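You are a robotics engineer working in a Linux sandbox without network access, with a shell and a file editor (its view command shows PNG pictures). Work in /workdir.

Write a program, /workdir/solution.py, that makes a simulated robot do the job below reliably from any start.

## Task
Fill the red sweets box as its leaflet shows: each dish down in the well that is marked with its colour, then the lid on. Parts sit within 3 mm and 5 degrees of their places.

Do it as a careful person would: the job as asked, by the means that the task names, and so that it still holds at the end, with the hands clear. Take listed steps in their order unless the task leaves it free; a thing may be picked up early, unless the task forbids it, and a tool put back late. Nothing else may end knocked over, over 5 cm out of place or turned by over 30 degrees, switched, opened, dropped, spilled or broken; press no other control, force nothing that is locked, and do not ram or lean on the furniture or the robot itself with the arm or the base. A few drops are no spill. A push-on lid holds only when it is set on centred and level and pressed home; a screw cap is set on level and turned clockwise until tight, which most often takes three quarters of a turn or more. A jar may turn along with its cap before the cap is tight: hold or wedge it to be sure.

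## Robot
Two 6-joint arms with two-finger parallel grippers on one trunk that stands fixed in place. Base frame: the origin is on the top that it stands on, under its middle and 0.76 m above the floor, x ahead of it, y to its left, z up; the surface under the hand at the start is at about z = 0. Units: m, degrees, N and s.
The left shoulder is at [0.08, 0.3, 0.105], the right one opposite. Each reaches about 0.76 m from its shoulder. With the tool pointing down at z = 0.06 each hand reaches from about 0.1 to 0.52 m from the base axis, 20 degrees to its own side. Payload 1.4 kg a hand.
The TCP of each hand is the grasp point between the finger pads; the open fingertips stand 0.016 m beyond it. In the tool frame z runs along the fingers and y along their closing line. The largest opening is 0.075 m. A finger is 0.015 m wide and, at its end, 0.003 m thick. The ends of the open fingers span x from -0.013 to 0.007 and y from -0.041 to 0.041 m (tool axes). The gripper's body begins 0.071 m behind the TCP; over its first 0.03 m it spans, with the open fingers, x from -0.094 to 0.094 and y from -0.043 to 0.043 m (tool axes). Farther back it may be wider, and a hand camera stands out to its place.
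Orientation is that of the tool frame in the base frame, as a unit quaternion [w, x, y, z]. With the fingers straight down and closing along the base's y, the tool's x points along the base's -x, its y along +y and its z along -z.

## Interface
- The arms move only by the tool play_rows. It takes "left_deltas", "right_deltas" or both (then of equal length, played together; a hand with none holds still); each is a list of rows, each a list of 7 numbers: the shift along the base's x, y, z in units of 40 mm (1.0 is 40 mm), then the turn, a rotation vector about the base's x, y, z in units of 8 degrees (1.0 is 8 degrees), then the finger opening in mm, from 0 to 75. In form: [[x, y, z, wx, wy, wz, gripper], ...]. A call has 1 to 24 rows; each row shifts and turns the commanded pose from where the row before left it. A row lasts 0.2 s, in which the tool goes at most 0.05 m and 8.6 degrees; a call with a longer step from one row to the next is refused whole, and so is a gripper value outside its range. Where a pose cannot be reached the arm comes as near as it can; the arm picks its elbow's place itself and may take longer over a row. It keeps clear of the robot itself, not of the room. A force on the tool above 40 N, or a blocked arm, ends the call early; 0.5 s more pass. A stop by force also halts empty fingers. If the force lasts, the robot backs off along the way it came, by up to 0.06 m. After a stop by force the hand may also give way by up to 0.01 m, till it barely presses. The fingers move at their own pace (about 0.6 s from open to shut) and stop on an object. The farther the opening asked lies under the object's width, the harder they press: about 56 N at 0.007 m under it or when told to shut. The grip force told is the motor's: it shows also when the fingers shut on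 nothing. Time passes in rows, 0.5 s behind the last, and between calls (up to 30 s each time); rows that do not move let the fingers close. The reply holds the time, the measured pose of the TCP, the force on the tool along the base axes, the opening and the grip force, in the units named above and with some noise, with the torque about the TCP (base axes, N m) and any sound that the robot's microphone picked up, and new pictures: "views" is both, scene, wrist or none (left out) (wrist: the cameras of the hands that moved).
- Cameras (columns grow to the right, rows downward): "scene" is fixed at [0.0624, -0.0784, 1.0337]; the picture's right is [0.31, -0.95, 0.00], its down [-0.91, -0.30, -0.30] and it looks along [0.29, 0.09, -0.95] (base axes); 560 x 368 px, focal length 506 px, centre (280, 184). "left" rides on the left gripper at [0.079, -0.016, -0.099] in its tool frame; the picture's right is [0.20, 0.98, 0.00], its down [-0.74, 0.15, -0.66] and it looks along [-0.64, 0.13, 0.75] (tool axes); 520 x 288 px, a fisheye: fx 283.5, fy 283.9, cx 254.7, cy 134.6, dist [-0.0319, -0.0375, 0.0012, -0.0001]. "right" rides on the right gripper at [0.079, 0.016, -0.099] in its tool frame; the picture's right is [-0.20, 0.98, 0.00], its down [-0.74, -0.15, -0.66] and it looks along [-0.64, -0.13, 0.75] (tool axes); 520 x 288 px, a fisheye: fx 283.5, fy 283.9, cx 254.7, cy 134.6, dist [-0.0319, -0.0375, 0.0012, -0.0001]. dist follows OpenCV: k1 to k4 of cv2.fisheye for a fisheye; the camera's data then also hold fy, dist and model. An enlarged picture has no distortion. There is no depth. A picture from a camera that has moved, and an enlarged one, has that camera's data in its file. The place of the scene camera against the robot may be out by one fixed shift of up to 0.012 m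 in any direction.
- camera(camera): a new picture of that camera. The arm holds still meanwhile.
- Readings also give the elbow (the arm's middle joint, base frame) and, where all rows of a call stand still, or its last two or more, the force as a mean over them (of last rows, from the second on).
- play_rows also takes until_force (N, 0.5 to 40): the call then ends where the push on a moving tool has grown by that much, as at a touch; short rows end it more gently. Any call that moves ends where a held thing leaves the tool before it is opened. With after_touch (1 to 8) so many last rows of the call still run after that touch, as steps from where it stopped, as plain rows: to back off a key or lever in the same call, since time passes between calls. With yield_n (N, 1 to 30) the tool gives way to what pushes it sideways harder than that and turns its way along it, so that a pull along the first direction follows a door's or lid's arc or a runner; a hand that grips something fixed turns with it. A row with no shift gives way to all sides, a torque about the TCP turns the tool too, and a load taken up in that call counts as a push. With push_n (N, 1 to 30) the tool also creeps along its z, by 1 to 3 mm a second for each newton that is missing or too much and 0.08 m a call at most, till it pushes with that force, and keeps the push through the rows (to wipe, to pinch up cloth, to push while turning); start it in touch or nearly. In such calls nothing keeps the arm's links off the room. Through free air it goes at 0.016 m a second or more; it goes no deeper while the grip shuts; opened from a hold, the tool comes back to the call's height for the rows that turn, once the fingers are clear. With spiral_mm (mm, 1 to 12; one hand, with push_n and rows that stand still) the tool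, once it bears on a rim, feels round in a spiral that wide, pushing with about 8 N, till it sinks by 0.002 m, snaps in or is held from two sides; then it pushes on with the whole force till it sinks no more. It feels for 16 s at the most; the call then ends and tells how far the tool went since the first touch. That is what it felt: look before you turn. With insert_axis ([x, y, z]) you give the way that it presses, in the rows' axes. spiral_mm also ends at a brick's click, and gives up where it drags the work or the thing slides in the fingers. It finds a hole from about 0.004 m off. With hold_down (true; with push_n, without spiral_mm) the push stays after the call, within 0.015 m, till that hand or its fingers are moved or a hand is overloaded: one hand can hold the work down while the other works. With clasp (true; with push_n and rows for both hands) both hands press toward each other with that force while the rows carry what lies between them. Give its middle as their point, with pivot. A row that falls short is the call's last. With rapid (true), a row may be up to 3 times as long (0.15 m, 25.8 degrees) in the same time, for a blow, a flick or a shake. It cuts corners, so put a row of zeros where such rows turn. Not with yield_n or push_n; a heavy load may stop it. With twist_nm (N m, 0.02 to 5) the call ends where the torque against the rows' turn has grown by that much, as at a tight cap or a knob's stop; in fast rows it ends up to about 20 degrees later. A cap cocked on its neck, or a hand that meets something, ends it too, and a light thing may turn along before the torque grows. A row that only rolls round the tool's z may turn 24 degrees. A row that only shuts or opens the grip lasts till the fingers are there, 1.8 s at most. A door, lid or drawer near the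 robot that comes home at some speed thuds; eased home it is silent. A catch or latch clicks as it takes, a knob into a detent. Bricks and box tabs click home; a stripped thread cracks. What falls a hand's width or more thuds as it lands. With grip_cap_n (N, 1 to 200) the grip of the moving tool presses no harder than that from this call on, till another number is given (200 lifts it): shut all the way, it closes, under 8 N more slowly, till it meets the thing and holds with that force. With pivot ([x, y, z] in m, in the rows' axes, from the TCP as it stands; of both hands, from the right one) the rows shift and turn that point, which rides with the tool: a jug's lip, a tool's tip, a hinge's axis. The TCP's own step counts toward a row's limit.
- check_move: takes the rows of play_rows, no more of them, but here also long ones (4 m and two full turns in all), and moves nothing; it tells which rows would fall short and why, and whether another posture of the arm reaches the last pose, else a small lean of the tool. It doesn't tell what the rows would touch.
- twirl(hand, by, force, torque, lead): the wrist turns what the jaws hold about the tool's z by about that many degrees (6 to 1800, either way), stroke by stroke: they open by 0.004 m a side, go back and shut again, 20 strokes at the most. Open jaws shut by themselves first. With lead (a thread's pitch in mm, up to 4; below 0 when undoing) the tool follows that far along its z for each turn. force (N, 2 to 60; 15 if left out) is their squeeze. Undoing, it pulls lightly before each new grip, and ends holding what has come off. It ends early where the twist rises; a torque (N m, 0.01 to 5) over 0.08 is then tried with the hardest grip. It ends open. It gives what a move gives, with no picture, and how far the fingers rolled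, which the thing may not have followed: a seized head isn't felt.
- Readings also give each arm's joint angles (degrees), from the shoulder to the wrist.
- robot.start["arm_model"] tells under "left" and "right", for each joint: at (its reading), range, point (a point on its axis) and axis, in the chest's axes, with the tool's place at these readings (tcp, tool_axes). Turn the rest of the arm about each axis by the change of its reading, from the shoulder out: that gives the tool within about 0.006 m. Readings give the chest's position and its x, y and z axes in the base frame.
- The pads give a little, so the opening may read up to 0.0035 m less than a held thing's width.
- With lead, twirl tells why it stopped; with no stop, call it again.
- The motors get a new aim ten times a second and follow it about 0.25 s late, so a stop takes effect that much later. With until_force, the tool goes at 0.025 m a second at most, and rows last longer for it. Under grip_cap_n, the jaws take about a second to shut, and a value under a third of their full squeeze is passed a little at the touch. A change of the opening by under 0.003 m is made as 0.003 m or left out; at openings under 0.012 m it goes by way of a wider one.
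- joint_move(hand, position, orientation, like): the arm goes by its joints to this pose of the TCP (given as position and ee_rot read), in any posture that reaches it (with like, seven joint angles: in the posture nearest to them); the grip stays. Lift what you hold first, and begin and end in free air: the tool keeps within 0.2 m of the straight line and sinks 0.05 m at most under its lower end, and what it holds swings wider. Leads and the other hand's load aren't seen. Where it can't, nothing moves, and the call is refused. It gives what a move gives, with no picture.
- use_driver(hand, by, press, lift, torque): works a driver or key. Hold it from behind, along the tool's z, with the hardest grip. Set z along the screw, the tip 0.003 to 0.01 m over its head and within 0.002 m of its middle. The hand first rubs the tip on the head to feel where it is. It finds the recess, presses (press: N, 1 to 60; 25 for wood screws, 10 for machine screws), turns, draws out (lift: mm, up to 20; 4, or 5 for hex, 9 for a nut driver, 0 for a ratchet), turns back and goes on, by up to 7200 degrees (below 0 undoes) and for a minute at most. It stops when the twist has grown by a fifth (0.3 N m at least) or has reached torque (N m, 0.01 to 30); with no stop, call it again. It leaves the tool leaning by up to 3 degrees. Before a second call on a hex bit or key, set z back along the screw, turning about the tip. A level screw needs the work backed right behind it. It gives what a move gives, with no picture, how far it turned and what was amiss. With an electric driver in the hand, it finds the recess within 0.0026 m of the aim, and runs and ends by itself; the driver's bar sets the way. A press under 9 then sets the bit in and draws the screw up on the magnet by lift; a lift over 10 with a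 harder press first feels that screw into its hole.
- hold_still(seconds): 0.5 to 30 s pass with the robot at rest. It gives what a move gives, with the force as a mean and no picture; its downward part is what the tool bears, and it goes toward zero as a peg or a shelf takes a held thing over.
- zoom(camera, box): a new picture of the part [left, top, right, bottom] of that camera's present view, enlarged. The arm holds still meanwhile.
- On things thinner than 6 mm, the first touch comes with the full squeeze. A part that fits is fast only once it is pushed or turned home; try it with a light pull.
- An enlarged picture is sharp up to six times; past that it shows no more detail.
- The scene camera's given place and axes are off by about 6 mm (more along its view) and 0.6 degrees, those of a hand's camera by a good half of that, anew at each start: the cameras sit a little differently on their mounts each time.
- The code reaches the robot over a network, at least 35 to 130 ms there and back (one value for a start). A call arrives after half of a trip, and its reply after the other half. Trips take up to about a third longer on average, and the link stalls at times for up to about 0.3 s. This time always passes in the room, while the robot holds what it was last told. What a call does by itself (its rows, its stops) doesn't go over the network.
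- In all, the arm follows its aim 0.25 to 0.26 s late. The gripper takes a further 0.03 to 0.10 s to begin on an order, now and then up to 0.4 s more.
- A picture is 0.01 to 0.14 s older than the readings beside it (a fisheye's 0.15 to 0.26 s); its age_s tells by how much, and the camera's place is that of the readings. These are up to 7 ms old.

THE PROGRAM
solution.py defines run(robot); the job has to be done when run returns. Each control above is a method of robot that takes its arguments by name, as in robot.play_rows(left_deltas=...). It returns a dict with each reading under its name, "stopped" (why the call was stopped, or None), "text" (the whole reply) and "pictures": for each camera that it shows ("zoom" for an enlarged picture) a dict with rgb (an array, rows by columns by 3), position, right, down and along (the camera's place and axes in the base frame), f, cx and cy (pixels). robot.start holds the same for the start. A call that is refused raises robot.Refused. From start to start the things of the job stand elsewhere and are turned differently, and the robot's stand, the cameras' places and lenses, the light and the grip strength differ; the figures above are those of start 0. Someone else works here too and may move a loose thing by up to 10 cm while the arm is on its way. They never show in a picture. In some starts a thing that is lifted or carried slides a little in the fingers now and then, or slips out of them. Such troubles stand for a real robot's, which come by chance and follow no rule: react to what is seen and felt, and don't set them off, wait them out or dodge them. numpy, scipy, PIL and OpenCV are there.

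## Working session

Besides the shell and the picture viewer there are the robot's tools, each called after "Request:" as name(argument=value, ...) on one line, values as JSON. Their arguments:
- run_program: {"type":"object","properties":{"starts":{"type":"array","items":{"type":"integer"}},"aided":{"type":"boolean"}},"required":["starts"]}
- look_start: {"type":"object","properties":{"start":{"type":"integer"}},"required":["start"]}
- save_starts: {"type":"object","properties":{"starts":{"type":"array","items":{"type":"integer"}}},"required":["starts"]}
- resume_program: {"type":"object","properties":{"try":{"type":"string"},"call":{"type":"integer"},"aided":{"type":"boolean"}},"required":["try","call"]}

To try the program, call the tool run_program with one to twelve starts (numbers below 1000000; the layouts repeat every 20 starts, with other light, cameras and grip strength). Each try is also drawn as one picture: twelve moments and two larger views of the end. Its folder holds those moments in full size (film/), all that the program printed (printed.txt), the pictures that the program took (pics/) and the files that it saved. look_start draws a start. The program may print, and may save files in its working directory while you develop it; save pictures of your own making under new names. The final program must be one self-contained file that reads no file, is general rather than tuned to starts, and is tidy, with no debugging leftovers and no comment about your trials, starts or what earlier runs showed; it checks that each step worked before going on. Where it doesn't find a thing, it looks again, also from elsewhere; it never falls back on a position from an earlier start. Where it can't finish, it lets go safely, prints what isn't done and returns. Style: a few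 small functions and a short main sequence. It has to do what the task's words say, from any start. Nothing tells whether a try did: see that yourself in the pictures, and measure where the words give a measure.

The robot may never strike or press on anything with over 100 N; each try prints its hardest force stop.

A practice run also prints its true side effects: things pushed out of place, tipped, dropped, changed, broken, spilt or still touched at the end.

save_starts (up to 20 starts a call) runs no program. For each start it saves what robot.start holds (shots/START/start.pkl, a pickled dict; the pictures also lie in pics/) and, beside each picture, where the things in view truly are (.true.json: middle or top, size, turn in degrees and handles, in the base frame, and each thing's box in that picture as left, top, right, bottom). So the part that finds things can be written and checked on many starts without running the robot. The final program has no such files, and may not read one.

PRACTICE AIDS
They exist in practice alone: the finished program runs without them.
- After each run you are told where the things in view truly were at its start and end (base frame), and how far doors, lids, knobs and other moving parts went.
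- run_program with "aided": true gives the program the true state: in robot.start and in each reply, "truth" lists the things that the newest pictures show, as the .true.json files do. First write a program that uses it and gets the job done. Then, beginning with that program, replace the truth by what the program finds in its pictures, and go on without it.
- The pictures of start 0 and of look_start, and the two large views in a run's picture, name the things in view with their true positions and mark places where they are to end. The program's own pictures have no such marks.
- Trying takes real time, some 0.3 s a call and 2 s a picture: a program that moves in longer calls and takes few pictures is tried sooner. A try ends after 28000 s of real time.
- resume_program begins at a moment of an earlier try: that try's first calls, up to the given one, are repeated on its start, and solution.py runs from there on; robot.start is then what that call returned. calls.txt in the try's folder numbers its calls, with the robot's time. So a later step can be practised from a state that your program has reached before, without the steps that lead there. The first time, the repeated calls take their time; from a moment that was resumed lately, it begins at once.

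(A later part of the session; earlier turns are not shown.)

```bash
cd /workdir && sed -n 1,520p dev/sol.py
```

```text
"""Fills the sweets box: each dish into the well of its colour, then the lid.

The scene camera finds the parts. A hand's camera guides each grip and, seeing the held part and the box in one
picture, steers the part into its place. Poses are 4 x 4 matrices, lengths are in metres and angles in degrees.
"""
from collections import namedtuple
from contextlib import suppress
from copy import copy
from itertools import product

import cv2
import numpy as np
from numpy.linalg import inv, norm
from scipy.optimize import linear_sum_assignment
from scipy.spatial import ConvexHull
from scipy.spatial.transform import Rotation

MM = 0.001


class Setback(Exception):
    """A step did not work."""


def require(condition, trouble):
    if not condition:
        raise Setback(trouble)


# ---------------------------------------------------------------- geometry

def frame(shift=(0, 0, 0), turn=(0, 0, 0)):
    """A pose from a shift and a rotation vector."""
    pose = np.eye(4)
    pose[:3, :3] = Rotation.from_rotvec(turn, degrees=True).as_matrix()
    pose[:3, 3] = shift
    return pose


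def spot(x=0.0, y=0.0, z=0.0, yaw=0.0):
    return frame((x, y, z), (0, 0, yaw))


def carried(pose, points):
    return points @ pose[:3, :3].T + pose[:3, 3]


def turn_of(pose):
    return Rotation.from_matrix(pose[:3, :3]).as_rotvec(degrees=True)


def tilt_of(pose):
    return np.degrees(np.arccos(np.clip(pose[2, 2], -1, 1)))


def between(a, b, share):
    step = inv(a) @ b
    return a @ frame(share * step[:3, 3], share * turn_of(step))


def levelled(pose, z=0.0):
    return spot(*pose[:2, 3], z, np.degrees(np.arctan2(pose[1, 0] - pose[0, 1], pose[0, 0] + pose[1, 1])))


def apart(a, b):
    """How far two poses lie apart, with a degree counted as a millimetre."""
    return np.hypot(norm(a[:3, 3] - b[:3, 3]), MM * norm(turn_of(inv(a) @ b)))


def solid(points):
    """The planes that bound the points' convex hull."""
    return np.unique(ConvexHull(points).equations.round(6), axis=0)


def prism(outline, bottom, top):
    return solid([(x, y, z) for x, y in outline for z in (bottom, top)])


# ---------------------------------------------------------------- the parts

WHITE, OUTLINE, GOLD, DARK = range(4)   # the channels in which edges are sought; OUTLINE is a white that may be in shade
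STRETCH = 0.004                         # an edge is felt this far to both sides of each of its points
RIM, FOOT = 0.0026, 0.003               # the width of a dish's rim, the height of its foot
CAP = 0.003                             # the height of the gold on the box's walls
FLOOR, WALL = 0.012, 0.022              # the heights of the box's floor and walls
WELL = 0.0643                           # from the box's middle to an outer well's

# edges: what it is known by; screens: solids that hide what lies behind; grip: the height and width to hold it at.
Shape = namedtuple("Shape", "outline height symmetry edges screens grip", defaults=((), None))


def hexagon(apothem):
    angles = np.radians(np.arange(30, 391, 60))
    return np.c_[np.cos(angles), np.sin(angles)] * apothem / np.cos(np.pi / 6)


def trapezoid(inset):
    """The outline of an outer dish; its long side faces +x."""
    x = 0.028 - inset
    long, short = 0.0345 + np.array([x, -x]) * np.tan(np.pi / 6) - inset / np.cos(np.pi / 6)
    return np.array([(x, -long), (x, long), (-x, short), (-x, -short), (x, -long)])


def edges(paths, top, channel, drop=0.0):
    """Points on level paths that have a face on their left which is bright in the channel.

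    Each row: x, y, z, the way out of the face (x, y), how far its bright side reaches down, the channel.
    """
    rows = []
    for a, b in (side for path in paths for side in zip(path, path[1:])):
        length = norm(b - a)
        for run in np.linspace(STRETCH, length - STRETCH, int(length / STRETCH) - 1):
            rows.append([*(a + (b - a) * run / length), top, (b - a)[1] / length, (a - b)[0] / length, drop, channel])
    return np.array(rows)


def dish(outline, height, symmetry, heap):
    """outline(inset) gives the dish's outline; heap is how far the sweets stand above its rim."""
    lines = [edges([outline(RIM)[::-1]], height, WHITE, 0.002), *(edges([outline(0)], z, OUTLINE) for z in (height, FOOT))]
    screens = [prism(outline(1.5 * MM), FOOT + 1.5 * MM, height - 1.5 * MM), prism(outline(0.009), height / 2, height + heap - MM)]
    return Shape(outline(0), height, symmetry, np.vstack(lines), screens, (height - 0.006, 0.056))


def hexagon_ring(inner, outer, bottom, top):
    return [prism([*hexagon(inner)[i:i + 2], *hexagon(outer)[i:i + 2]], bottom, top) for i in range(6)]


DIVIDERS = [side @ spot(yaw=yaw)[:2, :2].T for yaw in range(30, 390, 60)
            for side in np.array([[(0.041, -0.0014), (0.108, -0.0014)], [(0.108, 0.0014), (0.041, 0.0014)]])]
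BOX = Shape(hexagon(0.106), WALL, 60,
            edges([hexagon(0.0968), hexagon(0.0937)[::-1], hexagon(0.0346), hexagon(0.0292)[::-1], *DIVIDERS], WALL, GOLD, CAP),
            [prism(hexagon(0.095), 0, WALL - CAP)])
OUTER_DISH = dish(trapezoid, 0.030, 360, 0.001)
MIDDLE_DISH = dish(lambda inset: hexagon(0.028 - inset), 0.046, 60, 0.004)
LID = Shape(hexagon(0.103), 0.055, 60, edges([hexagon(0.103), hexagon(0.0893)[::-1]], 0.055, GOLD),
            [*hexagon_ring(0.0893, 0.103, 0.052, 0.0535), *hexagon_ring(0.099, 0.103, 0, 0.052),
             prism(hexagon(0.012), 0.055, 0.081)], (0.072, 0.022))
LID_BAND = edges([hexagon(0.096)], LID.height, GOLD)[:, :3]

# In the leaflet's order: the colours of the sweets and of their well's mark (see View.colour).
COLOURS = {"red": ((0.89, -0.02, -0.15), (1.04, -0.01, 0.00)),
           "white": ((-0.01, -0.02, 0.06), (-0.01, -0.02, 0.13)),
           "orange": ((0.57, 0.69, 0.05), (0.51, 0.82, 0.12)),
           "green": ((-0.33, 0.48, -0.29), (-0.29, 0.47, -0.11)),
           "yellow": ((0.11, 0.83, 0.08), (0.08, 0.84, 0.11)),
           "brown": ((0.32, 0.13, -0.37), (0.37, 0.18, -0.24)),
           "pink": ((0.36, -0.18, 0.02), (0.29, -0.15, 0.10))}
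SWEETS, MARKS = np.array(list(COLOURS.values())).swapaxes(0, 1)
WELLS = [spot(yaw=yaw) @ spot(WELL, 0, FLOOR) for yaw in range(0, 360, 60)] + [spot(z=FLOOR)]


def tipped(shape, tilts):
    """The poses of a dish that touches the table, tipped by each of the tilts toward each of its sides."""
    hull = np.array([(x, y, z) for x, y in shape.outline for z in (0, shape.height)])
    poses = [frame(turn=(0, tilt, 0)) @ spot(z=-shape.height / 2, yaw=-np.degrees(np.arctan2(y, x)))
             for tilt in tilts for x, y, _ in solid(shape.outline)]
    return [spot(z=-carried(pose, hull)[:, 2].min()) @ pose for pose in poses]


def toppled(pose):
    return tilt_of(pose) > 60


class Part:
    """pose: where it was last seen; seen_by: the same for each hand, as their readings differ;
    seat: its place in the box's frame; rest: where it sits in that frame."""

    def __init__(self, name, shape, seat=None):
        self.name, self.shape, self.seat = name, shape, seat
        self.pose, self.seen_by, self.lost, self.rest = spot(), {}, True, None
        self.corners = np.c_[shape.outline, np.zeros(len(shape.outline))]


# ---------------------------------------------------------------- seeing

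# How far off a guess a thing is sought, along the table and in its turn; how many candidates are tried on each of
# the levels above the guess; and how far their height and tilt may be out.
Search = namedtuple("Search", "reach swing count height tilt levels", defaults=(4, 0.005, 2, (0,)))
CLOSE_BY = Search(0.015, 6)
SLID = Search(0.012, 10, 2, 0.003, levels=(0.004, 0, -0.004, -0.008, -0.012))
MOVED = Search(0.13, 180, 6, 0.01, 5)


class View:
    """A picture, the pose of the camera that took it, and the solids (planes, pose) known to be in the way."""

    def __init__(self, picture):
        self.picture, self.screens, self.from_scene = picture, [], False
        self.pose = frame(picture["position"], turn_of(np.array([picture[a] for a in ("right", "down", "along")]).T))
        self.rgb = picture["rgb"].astype(np.float32)
        r, g, b = cv2.split(cv2.GaussianBlur(self.rgb, (0, 0), 0.6))
        white = 1.5 * np.minimum(g, b) - 0.5 * np.maximum(r, g)
        self.channels = cv2.merge([white, white, g - b, -r])

    def behind(self, part):
        """The same view with the part in the way."""
        view = copy(self)
        view.screens = [*self.screens, *((planes, part.pose) for planes in part.shape.screens)]
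        return view

    def pixels(self, points):
        x, y, z = np.moveaxis((points - self.pose[:3, 3]) @ self.pose[:3, :3], -1, 0)
        p = self.picture
        if p.get("model") == "fisheye":
            radius = np.hypot(x, y) + 1e-12
            angle = np.minimum(np.arctan2(radius, z), 1.3)
            scale = angle * np.polyval([*p["dist"][::-1], 1], angle ** 2) / radius
        else:
            scale = 1 / np.maximum(z, 1e-3)
        return np.stack([p["f"] * x * scale + p["cx"], p.get("fy", p["f"]) * y * scale + p["cy"]], -1) - 0.5

    def within(self, pixels, border=3):
        return np.all((pixels > border) & (pixels < np.array(self.rgb.shape[1::-1]) - 1 - border), axis=-1)

    def hides(self, points, planes, pose):
        planes = planes @ inv(pose)
        near, far = (p @ planes[:, :3].T + planes[:, 3] - MM for p in (points, self.pose[:3, 3]))
        cross = near / (near - far + 1e-12)
        return np.where(near > far, cross, 0).max(axis=1) < np.where(near < far, cross, 1).min(axis=1).clip(0, 1)

    def shows(self, points, screens=()):
        """Which of the points lie in the picture and behind no known solid."""
        hidden = np.any([self.hides(points, *screen) for screen in (*self.screens, *screens)], axis=0)
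        return self.within(self.pixels(points)) & ~hidden

    def colour(self, points):
        """At the points, against the room's grey: log red/green, log green/blue and half of log red."""
        points = points[self.shows(points)]
        if len(points) < 20:
            return np.full(3, 9.0)
        room = self.rgb[::4, ::4].reshape(-1, 3)
        room = room[(room.max(axis=1) > 80) & (room.max(axis=1) < 235)]
        hue = np.ptp(room, axis=1) / room.max(axis=1)
        grey = np.median(room[hue <= max(0.25, hue.min())], axis=0)
        r, g, b = np.log((np.median(sampled(self.rgb, self.pixels(points)[None])[0], axis=0) + 10) / (grey + 10))
        return np.array([r - g, g - b, r / 2])

    def grain(self, points):
        """How uneven the brightness is over a patch, smooth shading aside."""
        brightness = np.log(sampled(self.rgb, self.pixels(points).reshape(9, 9, 2)) + 10).mean(axis=2)
        return np.median(np.abs(np.diff(np.diff(brightness), axis=0)))


def patch(pose, radius, count=9):
    return carried(pose, radius * np.mgrid[-1:1:count * 1j, -1:1:count * 1j, 0:1].reshape(3, -1).T)


def sampled(image, pixels):
    return cv2.remap(image, pixels.astype(np.float32), None, cv2.INTER_LINEAR, borderMode=cv2.BORDER_REPLICATE)


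def visible_edges(view, shape, pose):
    """The shape's edge points in view, in its frame: places, ways out, channels, whether they are sure to show,
    and how far up or down from there the edge may seem to lie (a side that faces the camera can be light or dark)."""
    points, out = shape.edges[:, :3].copy(), np.c_[shape.edges[:, 3:5], np.zeros(len(shape.edges))]
    facing = np.sum((carried(inv(pose), view.pose[:3, 3]) - points) * out, axis=1) > 0
    vague = np.outer(facing * shape.edges[:, 5] / 2, (0, 0, 1))
    seen = view.shows(carried(pose, points), [(planes, pose) for planes in shape.screens])
    return (a[seen] for a in (points - vague, out, shape.edges[:, 6].astype(int), ~facing | vague.any(axis=1), vague))


def edge_offsets(view, pose, points, out, channel, reach):
    """How far (pixels) the picture's edges lie from the points, along which directions, and pixels a metre."""
    at = view.pixels(carried(pose, points))
    along, outward = (view.pixels(carried(pose, points + STRETCH * d)) - at for d in (np.cross(out, (0, 0, 1)), out))
    scale = np.maximum(norm(along, axis=1), norm(outward, axis=1)) / STRETCH
    across = along[:, ::-1] * (1, -1) / norm(along, axis=1)[:, None]
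    across *= np.sign(np.sum(across * outward, axis=1))[:, None]
    spread = np.linspace(-1, 1, 33)
    steps = spread * np.maximum(reach * scale, 2.5)[:, None]
    line = at[:, None] + steps[..., None] * across[:, None]
    falls = [(sampled(view.channels, line + (run * along - 0.75 * across)[:, None])
              - sampled(view.channels, line + (run * along + 0.75 * across)[:, None]))[np.arange(len(at)), :, channel]
             for run in np.linspace(-0.9, 0.9, 7)]
    either_way = (channel == OUTLINE) & (steps[:, -1] < 0.8 * RIM * scale)      # where it can't be the rim's other edge
    fall = np.mean(falls, axis=0)
    fall = np.where(either_way[:, None] & (fall < 0), -0.5 * fall, fall) - 0.5 * np.std(falls, axis=0)
    before, middle, after = fall[:, :-2], fall[:, 1:-1], fall[:, 2:]
    worth = (middle >= before) * (middle > after) * (middle > 1.5) * middle * np.exp(-spread[1:-1] ** 2)
    summit = steps[:, 1:-1] + steps[:, 17:18] * (after - before) / np.maximum(4 * middle - 2 * after - 2 * before, 1e-6)
    return np.where(worth.any(axis=1), summit[np.arange(len(at)), worth.argmax(axis=1)], np.nan), across, scale


def fit(view, shape, pose, doubt, reaches=(5, 4, 3, 2, 1.5, 1, 1)):
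    """Draws the shape's edges onto those in the picture. Gives the share of edge points that agree, and the pose.

    doubt: how far the first pose may be out along and about its axes; reaches: how far (mm) each round searches.
    """
    first, share = pose, 0.0
    stiffness = np.r_[doubt, 0.3] ** -2.0        # the seventh unknown is how much blur widens bright lines (pixels)
    units = np.r_[[0.1 * MM] * 3, [0.1] * 3]
    nudges = [frame(n[:3], n[3:]) for n in np.diag(units)]
    for reach in reaches:
        points, out, channel, sure, vague = visible_edges(view, shape, pose)
        if len(points) < 16:
            return 0.0, pose
        offset, across, scale = edge_offsets(view, pose, points, out, channel, reach * MM + vague[:, 2])
        at = view.pixels(carried(pose, points))
        *moves, leeway = [np.sum((view.pixels(carried(pose, moved)) - at) * across, axis=1)
                          for moved in [*(carried(n, points) for n in nudges), points + vague]]
        slope = np.c_[np.transpose(moves) / units, np.ones(len(at))]
        found, offset = np.isfinite(offset), np.nan_to_num(offset)
        drift = np.r_[(inv(first) @ pose)[:3, 3], turn_of(inv(first) @ pose), 0]
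        width, step = np.maximum(0.3 * reach * MM * scale, 0.6) + 1.5 * np.abs(leeway), np.zeros(7)
        for _ in range(5):
            weight = 0.3 * found / (width * (1 + ((offset - slope @ step) / width) ** 2)) ** 2
            step = np.linalg.solve(slope.T * weight @ slope + np.diag(stiffness),
                                   slope.T * weight @ offset - stiffness * drift)
        pose = pose @ frame(step[:3], step[3:6])
        agree = found & (np.abs(offset - slope @ step) < 1.3 * width)
        share = agree.sum() / max(np.sum(agree | sure), min(0.35 * len(shape.edges), 80))
    return share, pose


def edge_directions(image, faint):
    """The directions across the image's edges, as vectors at twice their angles; short where an edge is faint."""
    slope = (cv2.Sobel(image, -1, 1, 0) + 1j * cv2.Sobel(image, -1, 0, 1)) / 8
    lines = slope ** 2 / (np.abs(slope) ** 2 + faint ** 2)
    return np.dstack([lines.real, lines.imag]).astype(np.float32)


def straight_lines(view, plane, channel, half, cell):
    """The picture laid onto a plane, as a field of edge directions of 2 * half + 1 cells square."""
    axis = (np.arange(4 * half + 2) - 2 * half - 0.5) * cell / 2
    x, y = np.meshgrid(axis, axis)
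    pixels = view.pixels(carried(plane, np.dstack([x, y, 0 * x])))
    grain = np.clip(norm(pixels[2 * half, 2 * half] - pixels[2 * half + 1, 2 * half + 1]), 0.5, 10)
    plan = sampled(cv2.GaussianBlur(view.channels[..., channel], (0, 0), 0.3 * grain), pixels)
    lines = edge_directions(plan, 3) * view.within(pixels)[..., None]
    return cv2.GaussianBlur(cv2.resize(lines, None, fx=0.5, fy=0.5, interpolation=cv2.INTER_AREA), (0, 0), 0.8)


def candidates(view, shape, guess, search, cell=0.002):
    """The poses in the guess's plane where the picture has edges like the shape's."""
    half, span = int(norm(shape.edges[:, :2], axis=1).max() / cell) + 2, int(search.reach / cell)
    swing = min(search.swing, shape.symmetry / 2)
    yaws = np.linspace(-swing, swing, int(swing * half / 40) + 3)
    scores = np.zeros((len(yaws), 2 * span + 1, 2 * span + 1), np.float32)
    for top in np.unique(shape.edges[shape.edges[:, 2] > FOOT, 2]):
        x, y, _, out_x, out_y, _, channel = shape.edges[shape.edges[:, 2] == top].T
        lines = straight_lines(view, guess @ spot(z=top), int(channel[0]), half + span, cell)
        for score, turn in zip(scores, np.exp(1j * np.radians(yaws))):
            at, way = (x + 1j * y) * turn / cell, ((out_x + 1j * out_y) * turn) ** 2
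            stencil = np.zeros((2 * half + 1, 2 * half + 1, 2), np.float32)
            np.add.at(stencil, (np.rint(at.imag).astype(int) + half, np.rint(at.real).astype(int) + half),
                      np.c_[way.real, way.imag])
            score += cv2.matchTemplate(lines, stencil, cv2.TM_CCORR)
    score, which = scores.max(axis=0), scores.argmax(axis=0)
    for _ in range(search.count):
        row, column = np.unravel_index(score.argmax(), score.shape)
        yield guess @ spot((column - span) * cell, (row - span) * cell, 0, yaws[which[row, column]])
        cv2.circle(score, (int(column), int(row)), 2 + span // 10, float(scores.min()), -1)


def sightings(view, shape, guess, search):
    """The poses near the guess at which the shape fits the picture, each behind its share of agreement, best first."""
    doubt = (0.01, 0.01, search.height, search.tilt, search.tilt, 5.0)
    fits = [fit(view, shape, pose, doubt) for z in search.levels for pose in candidates(view, shape, guess @ spot(z=z), search)]
    return sorted(fits, key=lambda f: -f[0])


def sight(view, part, *searches, least=0.65):
    """Looks for the part where it should be, then by one search after another. Notes where it is, if it is seen."""
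    best, enough = fit(view, part.shape, part.pose, (0.005, 0.005, 0.005, 3, 3, 3)), 0.93
    for search in searches:
        if best[0] < enough:
            found, enough = sightings(view, part.shape, part.pose, search)[0], least
            best = found if found[0] > best[0] + 0.02 else best
    if best[0] > least:
        part.pose = best[1]
    return best[0] > least


def rim_agreement(view, shape, pose):
    """The share of a dish's rim that agrees with the picture: on its weakest side, and along its inner edge."""
    points, out, channel, sure, vague = visible_edges(view, shape, pose)
    offset, _, scale = edge_offsets(view, pose, points, out, channel, MM + vague[:, 2])
    agree, sides = np.abs(offset) < 0.7 + vague[:, 2] * scale, solid(shape.outline)
    side = (points[:, :2] @ sides[:, :2].T + sides[:, 2]).argmax(axis=1)
    counted, inner = (agree | sure & ~vague.any(axis=1)) & (points[:, 2] > FOOT), np.sum(points * out, axis=1) < 0
    shares = [np.sum(agree & these) / max(np.sum(these), 4) for these in (*(counted & (side == i) for i in range(len(sides))), inner)]
    return min(shares[:-1]), shares[-1]


def is_it(view, part, share, pose):
    """Whether a fit shows this very part: the lid by its gold band, a dish by its white rim and its sweets' colour."""
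    if part.name == "box" or share < 0.7:
        return share > 0.85
    if part.shape is LID:
        return view.colour(carried(pose, LID_BAND)) @ (-1, 1, 0) > 0.3
    rim = part.shape.edges[part.shape.edges[:, 5] > 0]
    tint = norm(view.colour(carried(pose, rim[:, :3] - np.c_[rim[:, 3:5], 0 * rim[:, 0]] * RIM / 2))[:2])
    misses = view.colour(patch(pose @ spot(z=part.shape.height - 0.003), 0.015)) - SWEETS
    misses[:, 2] *= np.where(misses[:, 2] < 0, 0.4, 1)      # it may lie in shade
    misses = norm(misses, axis=1)
    weakest, inner = rim_agreement(view, part.shape, pose)
    return (tint < (0.2 if part.name == "white" else 0.4) and misses.min() < 0.5
            and list(COLOURS)[misses.argmin()] == part.name and weakest > 0.58 and inner > 0.75)


def match_body(view, lines, shape, pose, shifts):
    """Shifts the edges of a dish's bare body to where they best follow the lines. Gives how well, and that pose."""
    low, high = (carried(pose, np.c_[shape.outline, np.full(len(shape.outline), z)]) for z in (FOOT, shape.height))
    sides = [*zip(low, low[1:]), *zip(high, high[1:]), *zip(low[1:], high[1:])]
    points = np.array([[a + (b - a) * (run + step) for a, b in sides for run in (0.15, 0.4, 0.6, 0.85)] for step in (0, 0.05)])
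    at, on = view.pixels(points[:, None, ~view.hides(points[0], shape.screens[0], pose)] + shifts[:, None])
    across = -np.exp(2j * np.angle((on - at) @ (1, -1j)))
    scores = np.mean((sampled(lines, at) @ (1, 1j) * across).real * view.within(at), axis=1)
    return scores.max(), frame(shifts[scores.argmax()]) @ pose


def toppled_sightings(view, shape, places):
    """The poses in which the dish may lie toppled on one of the places, each behind how squarely an end of it shows."""
    coarse, fine = (cv2.GaussianBlur(edge_directions(view.channels[..., WHITE], 2), (0, 0), blur) for blur in (2, 0.8))
    middle = places.mean(axis=0)
    for lie in tipped(shape, (90, 180))[1::len(shape.outline) - 1]:
        matches = [match_body(view, coarse, shape, spot(*middle, yaw) @ lie, places - middle) for yaw in range(0, 360, 10)]
        for _, rough in sorted(matches, key=lambda match: -match[0])[:3]:
            here = frame(carried(rough, np.array([0, 0, shape.height / 2])))
            score, pose = max((match_body(view, fine, shape, here @ spot(0, 0, z, yaw) @ inv(here) @ rough, patch(spot(), 0.006, 13))
                               for yaw in range(-8, 9, 2) for z in (-0.006, 0, 0.006)), key=lambda match: match[0])
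            flip = frame((0, 0, shape.height + FOOT), (180, 0, 0))
            pose = max(pose, pose @ flip, key=lambda p: carried(inv(p), view.pose[:3, 3])[2])
            end = pose @ spot(z=shape.height)
            pose, eye = pose if view.grain(patch(end, 0.014)) > 0.03 else pose @ flip, carried(inv(end), view.pose[:3, 3])
            if score > 0.55 and toppled(pose):
                yield eye[2] / norm(eye) + score, pose


# ---------------------------------------------------------------- the arms

DOWN = frame(turn=(0, 180, 0))
PAD = np.array([-0.004, 0, 0.008])      # the middle of the finger pads, in the tool frame
CLEAR = 0.07                            # the height at which a dish passes over everything but the lid's knob
# Shifts along the arm and outward swings of the fingers that may bring a pose into reach, the slightest first.
EASINGS = np.array([frame((shift, 0, 0), (0, -swing, 0)) for shift, swing in sorted(
    product(np.arange(-12, 6) / 100, range(0, 50, 2)), key=lambda e: 100 * abs(e[0]) + e[1])])
FINGER = solid(MM * np.array([(5, 0, 14), (-6, 0, 14), (-33, 0, -20), (-33, 0, -60), (20, 0, -60), (5, 3, 14), (-6, 3, 14),
                              (10, 12, -20), (-20, 12, -20), (15, 25, -60), (-25, 25, -60)]))
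# The open fingers' outlines as the left camera sees them: y, and a path of (x, z), in the tool frame (mm).
FINGER_LINES = [(37.5, [(-2.9, 13.7), (-29.6, -24.5)]), (43, [(26.2, -52.4), (11.3, -20.8), (-2.4, 26.0)]),
                (-37.5, [(4.9, 14.2), (-6.1, 13.9), (-32.7, -19.1)]), (-43, [(12.5, -29.2), (8.5, -15.8), (2.1, 18.5)])]


class Hand:
    """One arm. Its pose is the reading, corrected by what its camera has shown of the table's slope and height.

    load: the pose of the part that it holds, in the tool frame; looks: over how many pictures that is the mean.
    """

    def __init__(self, robot, name, side):
        self.robot, self.name, self.side = robot, name, side
        self.base, self.skew, self.sag = np.array([0.06, 0.3 * side]), np.zeros(3), 0.0
        self.opening, self.load, self.looks, self.pitch_end = 75.0, None, 0, 88.0
        self.note(robot.start)
        self.camera = inv(self.pose) @ View(robot.start["pictures"][name]).pose

    def note(self, reply):
        turn = Rotation.from_quat(np.roll(reply[f"{self.name}_ee_rot"], -1)).as_rotvec(degrees=True)
        self.pose = self.corrected(frame(reply[f"{self.name}_position"], turn))
        self.gap = reply[f"{self.name}_opening"]

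    def bearing(self, points):
        return np.arctan2(points[..., 1] - self.base[1], points[..., 0] - self.base[0])

    def corrected(self, poses, way=1):
        """True poses from readings, or the other way (-1). The skew turns along with the arm."""
        slope = (self.skew[0] + 1j * self.skew[1]) * np.exp(1j * self.bearing(poses[..., :3, 3])).ravel()
        turn = Rotation.from_rotvec(way * np.c_[slope.real, slope.imag, 0 * slope.real]).as_matrix()
        poses = poses.copy()
        poses[..., :3, :3] = turn.reshape(poses[..., :3, :3].shape) @ poses[..., :3, :3]
        poses[..., 2, 3] += way * self.sag
        return poses

    def level(self, seen):
        """Corrects the hand's pose by a thing that stands on the table. Gives the thing's corrected pose."""
        reading, relative = self.corrected(self.pose, -1), inv(self.pose) @ seen
        self.skew += np.cross(seen[:3, 2], (0, 0, 1)) @ spot(yaw=np.degrees(self.bearing(reading[:3, 3])))[:3, :3]
        self.sag -= (self.corrected(reading) @ relative)[2, 3]
        self.pose = self.corrected(reading)
        return self.pose @ relative

    def joints(self, poses):
        """The arm's bearing, the elbow's bend, the wrist's pitch and the roll at these tool poses."""
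        x, y, z, tcp = np.moveaxis(self.corrected(poses, -1)[..., :3, :], -1, 0)
        wrist = tcp - 0.044 * x - 0.1663 * z
        bearing = self.bearing(wrist)
        x_out, y_out, z_out = (a[..., 0] * np.cos(bearing) + a[..., 1] * np.sin(bearing) for a in (x, y, z))
        pitch = np.arctan2(z_out, z[..., 2]) % (2 * np.pi)
        out = norm(wrist[..., :2] - self.base, axis=-1) - 0.02 - 0.074 * np.sin(pitch)
        up = wrist[..., 2] - 0.105 - 0.074 * np.cos(pitch)
        bend = np.arccos(np.clip((out ** 2 + up ** 2 - 0.264 ** 2 - 0.2522 ** 2) / (2 * 0.264 * 0.2522), -1, 1))
        forearm = np.arctan2(out, up) - np.arctan2(0.2522 * np.sin(bend), 0.264 + 0.2522 * np.cos(bend)) + bend + 0.24
        roll = np.arctan2(*(a_out * np.cos(pitch) - a[..., 2] * np.sin(pitch) for a, a_out in ((y, y_out), (x, x_out))))
        return np.degrees([bearing, bend, pitch - forearm, roll])

    def slack(self, poses):
        """What the joint nearest to its end has to spare at these tool poses."""
        _, bend, pitch, roll = self.joints(poses)
        return np.min([(bend - 15) / 3, self.pitch_end - pitch, (118 - np.abs(roll)) / 2], axis=0)

    def varied(self, pose, changes):
        """The pose after each of the changes, which are given in the arm's plane."""
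        here = spot(*pose[:3, 3], np.degrees(self.bearing(pose[:3, 3])))
        return here @ changes @ inv(here) @ pose

    def raised(self, lift):
        """The pose that much above the present one, or as high as the arm gets with the fingers swung out a little."""
        poses = self.varied(self.pose, np.array([frame((0, 0, z), (0, -swing, 0))
                                                 for z in np.linspace(max(lift, 0), 0, 12) for swing in (0, 2, 4)]))
        return next((pose for pose in poses if self.slack(pose) > 1), self.pose)

    def eased(self, pose):
        """The nearest pose that is in easy reach and clear of the arm's base."""
        poses = self.varied(pose, spot(max(0.2 - norm(pose[:2, 3] - self.base), 0)) @ EASINGS)
        return poses[np.argmax((self.slack(poses) > 2) & (norm(poses[:, :2, 3] - self.base, axis=1) > 0.195))]

    def route(self, goal, height):
        """Poses that lead up to the height, across clear of the arm's base and the leaflet, and down to the goal."""
        start = self.pose
```

```bash
cd /workdir && sed -n 520,1100p dev/sol.py
```

```text
        start = self.pose
        spin = (self.joints(goal) - self.joints(start))[[0, 3]].sum()
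        lean = turn_of(spot(yaw=-spin) @ goal @ inv(start))
        count = int(max(abs(spin) / 15, norm(goal[:3, 3] - start[:3, 3]) / 0.04)) + 2
        poses = [self.raised(height - start[2, 3])]
        for share in np.linspace(0, 1, count):
            pose = spot(yaw=share * spin) @ frame(turn=share * lean) @ start
            x, y, _ = start[:3, 3] + share * (goal - start)[:3, 3]
            pose[:3, 3] = min(x, 0.43), y, height
            poses.append(self.eased(pose))
        return [*poses, goal]

    def rows(self, poses, stride, swing):
        rows = []
        for a, b in zip([self.pose, *poses], poses):
            shift, turn = b[:3, 3] - a[:3, 3], turn_of(self.corrected(b, -1) @ inv(self.corrected(a, -1)))
            count = int(max(norm(shift) / stride, norm(turn) / swing)) + 1
            rows += [[*map(float, np.r_[shift / 0.04, turn / 8] / count), self.opening]] * count
        return rows

    def play(self, rows, **limits):
        """Tells whether the rows ran to their end."""
        reply = self.robot.play_rows(**{f"{self.name}_deltas": rows}, views="none", **limits)
        self.note(reply)
        if "joint 4 at its end" in reply["text"]:
            self.pitch_end = np.clip(self.joints(self.pose)[2], 83, self.pitch_end)
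        empty = self.gap < 0.008 or "left the tool" in str(reply["stopped"])
        require(self.load is None or not empty, "it slipped out of the fingers")
        return not reply["stopped"]

    def move(self, poses, **limits):
        rows = self.rows(poses, 0.03, 8)
        return all(self.play(rows[first:first + 24], **limits) for first in range(0, len(rows), 24))

    def travel(self, goal, height=0.125):
        """Goes to the goal; by way of the height, unless the goal is near. Tells whether it got there."""
        for _ in range(3):
            self.move([goal] if apart(self.pose, goal) < 0.04 else self.route(goal, height))
            if apart(self.pose, goal) < 0.012:
                return True
        return False

    def above(self, goal):
        """The pose from which to come down to the goal; if it can be, one that keeps the goal in the camera's view."""
        back = goal @ spot(0.015, 0, -CLEAR)
        return back if self.slack(back) > 2 and norm(back[:2, 3] - self.base) > 0.18 else spot(z=CLEAR) @ goal

    def could_reach(self, goal, margin):
        """Asks the robot whether the arm keeps clear of itself down to the goal, and by the margin beyond."""
        inward = (self.base - goal[:2, 3]) / norm(self.base - goal[:2, 3])
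        poses = [*self.route(self.above(goal), 0.125)[::-1][:-1:2][::-1], goal, spot(*margin * inward, -margin / 2) @ goal]
        return "fall short" not in self.robot.check_move(**{f"{self.name}_deltas": self.rows(poses, 9, 999)})["text"]

    def set_fingers(self, opening):
        self.opening = float(opening)
        self.play([[0.0] * 6 + [self.opening]] * 3)

    def let_go(self):
        self.load = None
        self.set_fingers(min(self.gap / MM + 10, 75))
        self.move([self.raised(0.05)])

    def park(self):
        goal = spot(0.12, 0.45 * self.side, 0.14, 70 * self.side) @ DOWN
        if apart(self.pose, goal) > 0.03:
            self.travel(goal, 0.14)

    def look(self):
        view = View(self.robot.camera(camera=self.name)["pictures"][self.name])
        view.pose = self.pose @ self.camera
        view.screens = [(FINGER, self.pose @ np.diag([1, side, 1, 1]) @ spot(y=self.gap / 2)) for side in (1, -1)]
        return view

    def overlook(self, place, height=0.14, turns=(0, 60, -60, 100, -100)):
        """Views of the place from above, from one side after another."""
        ahead, self.opening = np.degrees(self.bearing(place[:3, 3])), 75.0
        for turn in turns:
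            pose = self.eased(spot(*place[:2, 3], height, ahead + turn) @ frame((-0.08, 0, 0), (0, -10, 0)) @ DOWN)
            if self.slack(pose) > 2:
                self.travel(pose, height)
                yield self.look()

    def find_camera(self):
        """Corrects the camera's place on the gripper by where it sees the open fingers."""
        view, upright = self.look(), frame(turn=(90, 0, 0))
        view.screens = []
        lines = [edges([MM * np.array(path)], MM * y * self.side, DARK) for y, path in FINGER_LINES]
        fingers = Shape(None, None, None, np.vstack(lines))
        fits = [fit(view, fingers, self.pose @ upright @ spot(x, 0, z), (0.004,) * 3 + (0.3,) * 3, (8, 6, 4, 3, 2, 1.5, 1))
                for x in (-0.004, 0, 0.004) for z in (-0.004, 0, 0.004)]
        share, pose = max(fits, key=lambda f: f[0])
        if share > 0.5:
            self.camera[:3, 3] -= (inv(self.pose) @ pose)[:3, 3]


# ---------------------------------------------------------------- the job

# grasp and hold: the tool's pose in the part's frame before the fingers shut and after they have squared it.
Way = namedtuple("Way", "hand grasp hold goal direct")

TRACKED = 0.52      # the agreement that will do for the box where it was seen a moment before: the lid's window glares

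# Points of the gripper that must stay clear of other things, in the tool frame.
PROBES = MM * np.array([(x, side * y, z) for side in (1, -1) for x, y, z in (
    (0, 38, 14), (-24, 37, -6), (-24, 31, -6), (-33, 37, -20), (-90, 25, -75), (-45, 43, -71), (45, 43, -71), (94, 30, -75))])


class Job:
    """rough: the poses that only the scene camera has seen; tried: the ways begun for the present part;
    unready: the hands that have not studied the box yet."""

    def __init__(self, robot):
        self.robot = robot
        self.hands = [Hand(robot, "left", 1), Hand(robot, "right", -1)]
        self.box = Part("box", BOX)
        self.dishes = [Part(name, MIDDLE_DISH if name == "pink" else OUTER_DISH) for name in COLOURS]
        self.lid = Part("lid", LID, spot(z=FLOOR))
        self.scene_shift, self.rough, self.tried, self.unready = np.zeros(3), {}, [], [*self.hands]

    def make_room(self, hand):
        self.hands[hand.side > 0].park()

    def loose(self):
        return [part for part in (self.box, *self.dishes, self.lid) if part.rest is None]

    def clear(self, part):
        """The height at which the part is carried."""
        return CLEAR + 0.01 * (part is self.lid)

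    def confirm(self, part):
        """A hand's camera has seen the part. The first time, that tells how far the scene camera is out."""
        shift = (part.pose - self.rough.pop(part, part.pose))[:3, 3] * (1, 1, 0)
        if not self.scene_shift.any() and norm(shift) < 0.045:
            self.scene_shift = shift
            for other in self.rough:
                other.pose = frame(shift) @ other.pose

    def settle(self, part, rest):
        """Notes where a part sits in the box. The box is known by the rims of the dishes in it, too."""
        part.rest = rest
        rims, screens = [BOX.edges], [*BOX.screens]
        for inside in (d for d in self.dishes if d.rest is not None):
            rim = inside.shape.edges[inside.shape.edges[:, 2] > FOOT]
            rim[:, :3], rim[:, 3:5] = carried(inside.rest, rim[:, :3]), rim[:, 3:5] @ inside.rest[:2, :2].T
            rims.append(rim.round(6))
            screens += [planes @ inv(inside.rest) for planes in inside.shape.screens]
        self.box.shape = BOX._replace(edges=np.vstack(rims), screens=screens)

    def crowded(self, part, points, margin):
        """Which of the sets of points come within the margin of a thing other than the part."""
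        hit = np.zeros(points.shape[:-2], bool)
        for thing in (self.box, *self.dishes, self.lid):
            pose = thing.pose if thing.rest is None else self.box.pose @ thing.rest
            if thing is not part and not thing.lost:
                planes = prism(thing.shape.outline, -1, thing.shape.height) @ inv(pose)
                hit |= (points @ planes[:, :3].T + planes[:, 3] < margin).all(axis=-1).any(axis=-1)
        return hit


def scene_views(job):
    """Enlarged pictures that cover the work area, each with the place that it looks at."""
    whole = View(job.robot.camera(camera="scene")["pictures"]["scene"])
    for x, y in np.mgrid[0.2:0.46:2j, -0.34:0.38:4j].reshape(2, -1).T:
        pixels = whole.pixels(np.mgrid[x - 0.19:x + 0.19:2j, y - 0.19:y + 0.19:2j, 0:0.06:2j].reshape(3, -1).T)
        low, high = np.maximum(pixels.min(axis=0), 0), np.minimum(pixels.max(axis=0), whole.rgb.shape[1::-1])
        if np.all(high - low > 40):
            view = View(job.robot.zoom(camera="scene", box=[int(v) for v in (*low, *high)])["pictures"]["zoom"])
            view.pose, view.from_scene = frame(job.scene_shift) @ view.pose, True
            yield view, spot(x, y)


def lookouts(job):
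    """Ever more thorough rounds of views: with the arms aside, with the arms ahead, and from the hands."""
    for hand in job.hands:
        hand.park()
    yield scene_views(job)
    for hand in job.hands:
        hand.travel(spot(0.36, 0.34 * hand.side, 0.15) @ DOWN, 0.15)
    yield scene_views(job)
    for turn, hand in product((0, 80, -80), job.hands):
        job.make_room(hand)
        for y, x in product((0, 0.17, 0.34), (0.17, 0.3, 0.43)):
            place = spot(x, y * hand.side)
            yield [(view, place) for view in hand.overlook(place, turns=[turn])]


def survey(job):
    """Looks for the parts whose places are not known."""
    missing = [part for part in job.loose() if part.lost]
    for views in lookouts(job) if missing else ():
        best = dict.fromkeys(missing, 0.0)
        for view, place in views:
            place[:3, :3] = levelled(job.box.pose)[:3, :3]      # so that the wells keep their numbers
            for shape in {id(part.shape): part.shape for part in missing}.values():
                for share, pose in sightings(view, shape, place, MOVED._replace(reach=0.14, count=8 if shape is OUTER_DISH else 3)):
                    for part in missing:
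                        if part.shape is shape and share > best[part] and is_it(view, part, share, pose):
                            best[part], part.pose, part.lost = share, levelled(pose), False
                            if view.from_scene:
                                job.rough[part] = part.pose
        missing = [part for part in missing if part.lost]
        if not missing:
            break


def read_marks(job, view):
    """Gives each dish the well that is marked with its colour, if the view shows the marks clearly."""
    marks = np.array([view.colour(patch(job.box.pose @ well, 0.004)) for well in WELLS[:6]])
    misses = norm(MARKS[:6, None] - marks, axis=-1).clip(0, 0.6)
    _, wells = linear_sum_assignment(misses)
    if np.sum(misses[range(6), wells] < 0.35) >= 5:
        for part, well in zip(job.dishes, (*wells, 6)):
            part.seat = WELLS[well]


def study_box(job, hand):
    """Looks down on the empty box: reads its marks, and corrects the hand's readings by it."""
    box = job.box
    job.make_room(hand)
    for view in hand.overlook(box.pose):
        if sight(view, box, Search(0.05, 10, 4, 0.01, 4), MOVED):
            read_marks(job, view)
            box.pose = hand.level(box.pose)
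            if job.dishes[0].seat is not None:
                return
    box.lost = True
    raise Setback("the box and its marks are not in sight")


def grasps(shape, askew=0, aslant=0):
    """The tool poses, in the part's frame, at which it can be taken, and how awkward each is.

    askew and aslant: how far the fingers' closing line is off square with the part's sides, sideways and upward.
    """
    yaws = range(0, 360, 15) if shape is LID else range(90, 450, min(shape.symmetry, 180))
    yaws, leans = np.array(list(product(yaws, range(-40, 31, 10)))).T
    poses = [spot(0, 0, shape.grip[0], yaw + askew) @ frame(turn=(aslant, 0, 0)) @ frame(turn=(0, 180 - lean, 0)) @ frame(-PAD)
             for yaw, lean in zip(yaws, leans)]
    return np.array(poses), ((leans + 8) / 15) ** 2 + abs(askew) + 1.5 * abs(aslant)


def trouble(job, hand, part, poses, holds):
    """For each pose of the part and each grasp: how hard it is on the hand to come down to it; endless if it can't."""
    tools = np.reshape(poses, (-1, 1, 4, 4)) @ holds
    above = tools.copy()
    above[..., 2, 3] = job.clear(part) + holds[:, 2, 3]
    slack = np.minimum(hand.slack(tools), hand.slack(above))
    probes = PROBES @ tools[..., :3, :3].swapaxes(-1, -2) + tools[..., None, :3, 3]
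    cramped = job.crowded(part, probes, 0.002) | (probes[..., 2].min(axis=-1) < 0.008)
    return np.where(slack > 1.5, 12 / slack.clip(1.5, 12), np.inf) + 30 * cramped + np.abs(hand.joints(tools)[3]) / 120


def free_spots(job, part):
    spots = [spot(x, y, 0, yaw) for x in np.arange(0.14, 0.43, 0.035) for y in np.arange(-0.35, 0.4, 0.05)
             for yaw in range(0, part.shape.symmetry, 30)
             if min(np.hypot(x - 0.06, abs(y) - 0.3) - 0.05, np.hypot(x, y)) > 0.14]
    points = np.vstack([part.corners, (part.corners[1:] + part.corners[:-1]) / 2, part.corners / 2])
    return np.array(spots)[~job.crowded(part, np.array([carried(s, points) for s in spots]), 0.02)]


def ways(job, part):
    """The ways to the part's seat, or to a free spot from where one grasp gets it there, each behind its cost."""
    holds, awkward = grasps(part.shape)
    seats = np.array([part.seat @ spot(yaw=yaw) for yaw in range(0, 360, part.shape.symmetry)])
    spots = np.array([place for place in free_spots(job, part) if apart(part.pose, place) > 0.04])
    goals = np.concatenate([job.box.pose @ seats, spots])
    put = {hand: trouble(job, hand, part, goals, holds) for hand in job.hands}
    onward = np.min([(cost + cost[:len(seats)].min(axis=0) + awkward).min(axis=1) for cost in put.values()], axis=0) + 6
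    onward[:len(seats)] = 0
    effort = onward + np.array([10 * apart(part.pose, goal) for goal in goals])
    slants = (0,) if part is job.lid else (0, -15, 15)
    for hand, askew, aslant in product(job.hands, slants, slants):
        takes, awkward = grasps(part.shape, askew, aslant)
        costs = trouble(job, hand, part, part.seen_by.get(hand, part.pose), takes) + awkward + put[hand] + effort[:, None]
        costs[:len(seats)] += np.inf if aslant else 0       # such a grip sits too deep for a well
        for grasp, hold, cost, goal in zip(takes, holds, costs.min(axis=0), costs.argmin(axis=0)):
            direct = goal < len(seats)
            yield cost, Way(hand, grasp, hold, (seats if direct else goals)[goal], direct)


def turns(job, part):
    """The ways to turn a toppled dish on a free spot, each behind its cost: so far that it falls onto its foot, if
    that can be, else onto its side. The middle dish is taken across its corners for that."""
    shape = part.shape
    yaws, short = (range(0, 360, 60), 0) if shape is MIDDLE_DISH else ((90, 270), 0.009)
    takes = np.array([spot(0, 0, shape.height / 2, yaw) @ frame(turn=(0, lean, 0)) @ spot(z=-short) @ frame(-PAD)
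                      for yaw in yaws for lean in range(0, 360, 10)])
    takes = takes[(part.pose @ takes)[:, 2, 2] < -0.6]
    goals = (free_spots(job, part)[::7, None] @ tipped(shape, (25, 90, 180))).reshape(-1, 4, 4)
    for hand in job.hands:
        costs = np.array([[tilt_of(goal) / 3 + 30 * np.hypot(goal[0, 3] - 0.3, abs(goal[1, 3]) - 0.2)] for goal in goals])
        for poses in (part.seen_by.get(hand, part.pose)[None], goals):
            upright = -(poses[:, None] @ takes)[..., 2, 2]
            costs = costs + trouble(job, hand, part, poses, takes) + np.where(upright > 0.55, 20 * (1 - upright), np.inf)
        for grasp, cost, goal in zip(takes, costs.min(axis=0), costs.argmin(axis=0)):
            yield cost, Way(hand, grasp, grasp, goals[goal], False)


def plan(job, part):
    """The easiest way on which the arm keeps clear of itself, with room to spare if that can be had."""
    options = [(cost + extra + 1.5 * sum(old.hand is way.hand and np.allclose(old.grasp, way.grasp) for old in job.tried), margin, way)
               for cost, way in (turns if toppled(part.pose) else ways)(job, part) if cost < np.inf
               for extra, margin in ((0, 0.005), (25, 0))]
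    for _, margin, way in sorted(options, key=lambda option: option[0]):
        job.make_room(way.hand)
        pose = part.seen_by.get(way.hand, part.pose)
        if all(way.hand.could_reach(place @ way.grasp, margin) for place in (pose, way.goal)[:1 + toppled(pose)]):
            part.pose = pose
            return way
    part.lost = True
    raise Setback("no hand reaches it")


def steer(hand, part, aim, tolerance):
    """Looks and moves in turn till the tool is where aim() wants it, as measured at the part's corners."""
    for attempt in range(8):
        target = aim()
        corners = carried(part.pose, part.corners)
        misses = (carried(target @ inv(hand.pose), corners) - corners) * (1, 1, 0.3)
        if norm(misses, axis=1).max() < tolerance * (1 + attempt / 8):
            return
        require(hand.slack(target) > 0.7, "the hand does not reach that far")
        hand.move([target], **({"until_force": 15} if target[2, 3] < hand.pose[2, 3] - 0.008 else {}))
    raise Setback("the hand does not get to its place")


def find_again(job, hand, part):
    """Looks for a part that has been moved or has fallen: on the table or the box, level, aslant or toppled."""
    lies = [(0, 0, 0), *((z, x, y) for x, y in ((0, 0), (15, 0), (-15, 0), (0, 15), (0, -15)) for z in (FLOOR, 0.03))]
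    place, views = levelled(part.pose), []
    for view in hand.overlook(place, 0.14 + 0.03 * (part is job.lid)):
        view = view.behind(job.box)
        views.append(view)
        for z, *tilt in lies:
            guess = place @ frame((0, 0, z), (*tilt, 0))
            for share, pose in sightings(view, part.shape, guess, Search(0.07, 60, 3, 0.01, 10) if z else MOVED._replace(tilt=10)):
                if is_it(view, part, share, pose):
                    part.pose = pose
                    return
    places = patch(place, 0.12, 61)
    places = places[~job.crowded(part, places[:, None], 0.005)]
    found = [sighting for view in views if part is not job.lid for sighting in toppled_sightings(view, part.shape, places)]
    part.lost = not found
    require(found, "it is not where it was")
    part.pose = max(found, key=lambda sighting: sighting[0])[1]


def approach(job, part):
    """Brings an open hand above the part, following it if it has been moved. Gives the way to go on by."""
    sure, part.seen_by = False, {}
    for _ in range(8):
        way = plan(job, part)
        hand, before = way.hand, part.pose
        hand.opening = 70.0
        if toppled(part.pose):
            if hand in part.seen_by:
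                return way
            find_again(job, hand, part)
            part.seen_by[hand] = part.pose
            continue
        if not hand.travel(hand.above(part.pose @ way.grasp)):
            job.tried.append(way)
            continue
        view = hand.look().behind(job.box)
        seen = sight(view, part, Search(0.045, 15, 3, levels=(0, 0.01, -0.01)))
        if seen and apart(before, part.pose) > 0.02:
            sure = False
        elif seen and (sure or is_it(view, part, 1, part.pose)):
            job.confirm(part)
            if hand in part.seen_by or hand.could_reach(part.pose @ way.grasp, 0.005):
                return way
        else:
            find_again(job, hand, part)
            sure = True
        part.seen_by[hand] = part.pose
    raise Setback("the hand does not get above it")


def watch_load(job, hand, part):
    """Finds where the held part lies in the hand: the mean of the first looks since it last slid. Gives the view."""
    view, part.pose = hand.look(), hand.pose @ hand.load
    share, pose = fit(view.behind(job.box), part.shape, part.pose, (MM, MM, MM, 1, 1, 1), (2, 1.5, 1))
    hand.looks = hand.looks + 1 if share > 0.7 and apart(pose, part.pose) < MM else 1
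    if hand.looks <= 5:
        require(sight(view.behind(job.box), part, SLID, Search(0.025, 25, 6, 0.01, 10), least=0.6), "it is not seen in the hand")
        hand.load = between(hand.load, inv(hand.pose) @ part.pose, 1 / hand.looks)
        part.pose = hand.pose @ hand.load
    return view


def pick_up(job, part, way):
    hand = way.hand

    def aim():
        require(sight(hand.look().behind(job.box), part, SLID), "it is not where it was")
        top = part.pose @ spot(z=part.shape.height)
        if tilt_of(top) < 5:
            part.pose = levelled(top, top[2, 3] - part.shape.height)
        return part.pose @ spot(z=0.03) @ way.grasp

    steer(hand, part, aim, 2.5 * MM)
    hand.move([part.pose @ way.grasp], until_force=12)
    require(apart(hand.pose, part.pose @ way.grasp) < 0.008, "the fingers do not get round it")
    hand.set_fingers(0)
    require(abs(hand.gap - part.shape.grip[1]) < 0.01, "the fingers missed it")
    hand.load, hand.looks = inv(hand.pose) @ part.pose @ way.grasp @ inv(way.hold), 0
    hand.move([hand.raised(max(job.clear(part) - part.pose[2, 3], 0.04))])
    watch_load(job, hand, part)


def carry(job, hand, part, place):
    """Takes the held part to above the place, higher where the way leads over the lid's knob. Tells if it got there."""
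    goal = spot(z=job.clear(part) - place[2, 3]) @ place @ inv(hand.load)
    passing = min(norm(pose[:2, 3] - job.lid.pose[:2, 3]) for pose in hand.route(goal, goal[2, 3]))
    over_knob = part is not job.lid and passing < norm(part.corners, axis=1).max() + 0.04
    return hand.travel(goal, goal[2, 3] + 0.025 * over_knob)


def set_down(job, hand, part, place):
    """Puts the held part on the table."""
    carry(job, hand, part, place)
    with suppress(Setback):
        watch_load(job, hand, part)
    part.pose = levelled(hand.pose @ hand.load)
    hand.move([spot(z=-0.005) @ part.pose @ inv(hand.load)], until_force=8)
    hand.let_go()


def turn_over(part, way):
    """Takes a toppled dish and sets it down turned as the way says."""
    hand, take, put = way.hand, part.pose @ way.grasp, way.goal @ way.grasp
    hand.opening, back = 75.0, spot(z=-0.045)
    require(hand.travel(spot(z=0.04) @ take @ back, 0.15) and hand.move([take @ back, take], until_force=12),
            "the fingers do not get round it")
    hand.set_fingers(0)
    require(hand.gap > 0.045, "the fingers missed it")
    hand.load = inv(way.grasp)
    hand.travel(spot(z=0.02) @ put, 0.15)
    hand.move([spot(z=-0.025) @ hand.pose], until_force=8)
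    part.pose, hand.load = way.goal if toppled(way.goal) else levelled(way.goal), None
    hand.set_fingers(75)
    hand.move([hand.pose @ back])


def seated(job, part):
    """Whether the part was last seen in its seat with all its corners down."""
    off = inv(job.box.pose @ part.seat) @ part.pose
    return norm(off[:2, 3]) < 0.005 and np.abs(carried(off, part.corners)[:, 2]).max() < 0.005


def lower_into_box(job, part, way):
    """Steers the held part down into its seat; where it catches, lifts it and tries a little to each side."""
    hand, box = way.hand, job.box

    def aim(height, *searches):
        view = watch_load(job, hand, part).behind(part)
        box.lost = not sight(view, box, CLOSE_BY, *searches, least=0.65 if searches else TRACKED)
        require(not box.lost, "the box is not where it was")
        return box.pose @ way.goal @ spot(z=height) @ inv(hand.load)

    require(carry(job, hand, part, box.pose @ way.goal), "the hand does not get above the box")
    hand.move([aim(job.clear(part) - FLOOR, Search(0.04, 10), MOVED)])
    steer(hand, part, lambda: aim(0.036), 2.5 * MM)
    for x, y in ((0, 0), (0, 0), (2.5, 0), (-2.5, 0), (0, 2.5), (0, -2.5)):
        steer(hand, part, lambda: aim(0.015) @ spot(x * MM, y * MM), 1.0 * MM)
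        hand.move([spot(z=(box.pose @ way.goal - part.pose)[2, 3] - 0.002) @ hand.pose], until_force=10)
        aim(0)
        if seated(job, part):
            return
        hand.move([hand.raised(0.008)])
    raise Setback("it does not go down")


def check_seat(job, hand, part):
    """Makes sure that the part sits in its seat now that it is let go, and notes just where."""
    view, box = hand.look(), job.box
    require(sight(view.behind(box), part, SLID) and sight(view.behind(part), box, CLOSE_BY, least=TRACKED)
            and seated(job, part), "it is not seen in its seat")
    down = box.pose @ levelled(inv(box.pose) @ part.pose, FLOOR)
    _, pose = fit(view.behind(box), part.shape, down, (0.003, 0.003, 0.0001, 0.05, 0.05, 2), (3, 2, 1.5, 1, 1))
    job.settle(part, levelled(inv(box.pose) @ pose, FLOOR))


def bring(job, part):
    """Takes the part to its seat, or one leg of the way there."""
    while job.unready:
        study_box(job, job.unready[-1])
        job.unready.pop()
    job.confirm(job.box)
    way = approach(job, part)
    job.tried.append(way)
    if toppled(part.pose):
        return turn_over(part, way)
    pick_up(job, part, way)
    if way.direct:
        lower_into_box(job, part, way)
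        way.hand.let_go()
        check_seat(job, way.hand, part)
    else:
        set_down(job, way.hand, part, way.goal)
        job.tried.pop()


def recover(job, hand, part):
    """After a setback: puts down what the hand still holds, and gets it clear."""
    if hand.load is not None:
        with suppress(Setback):
            hand.move([hand.raised(job.clear(part) - (hand.pose @ hand.load)[2, 3])])
            spots = free_spots(job, part)
            costs = trouble(job, hand, part, spots, inv(hand.load)[None])[:, 0]
            set_down(job, hand, part, spots[np.argmin(costs + [10 * apart(part.pose, place) for place in spots])])
    if hand.opening == 0:
        part.pose = part.pose if hand.load is None else hand.pose @ hand.load
        hand.let_go()
        with suppress(Setback):
            find_again(job, hand, part)
            check_seat(job, hand, part)


def put_in(job, part):
    """Tells whether the part has got into its seat."""
    job.tried = []
    for _ in range(12):
        try:
            survey(job)
            if part.lost or job.box.lost:
                print(f"{part.name}: it or the box is not to be found")
                break
            bring(job, part)
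        except (Setback, job.robot.Refused) as setback:
            print(f"{part.name}: {setback}")
            for hand in job.hands:
                recover(job, hand, part)
        if part.rest is not None:
            return True
    return False


def run(robot):
    job = Job(robot)
    for hand in job.hands:
        hand.find_camera()
    done = all(put_in(job, part) for part in (*job.dishes, job.lid))
    for hand in job.hands:
        hand.park()
    print("The box is filled and closed." if done else f"Not in place: {', '.join(p.name for p in job.loose()[1:])}.")
```

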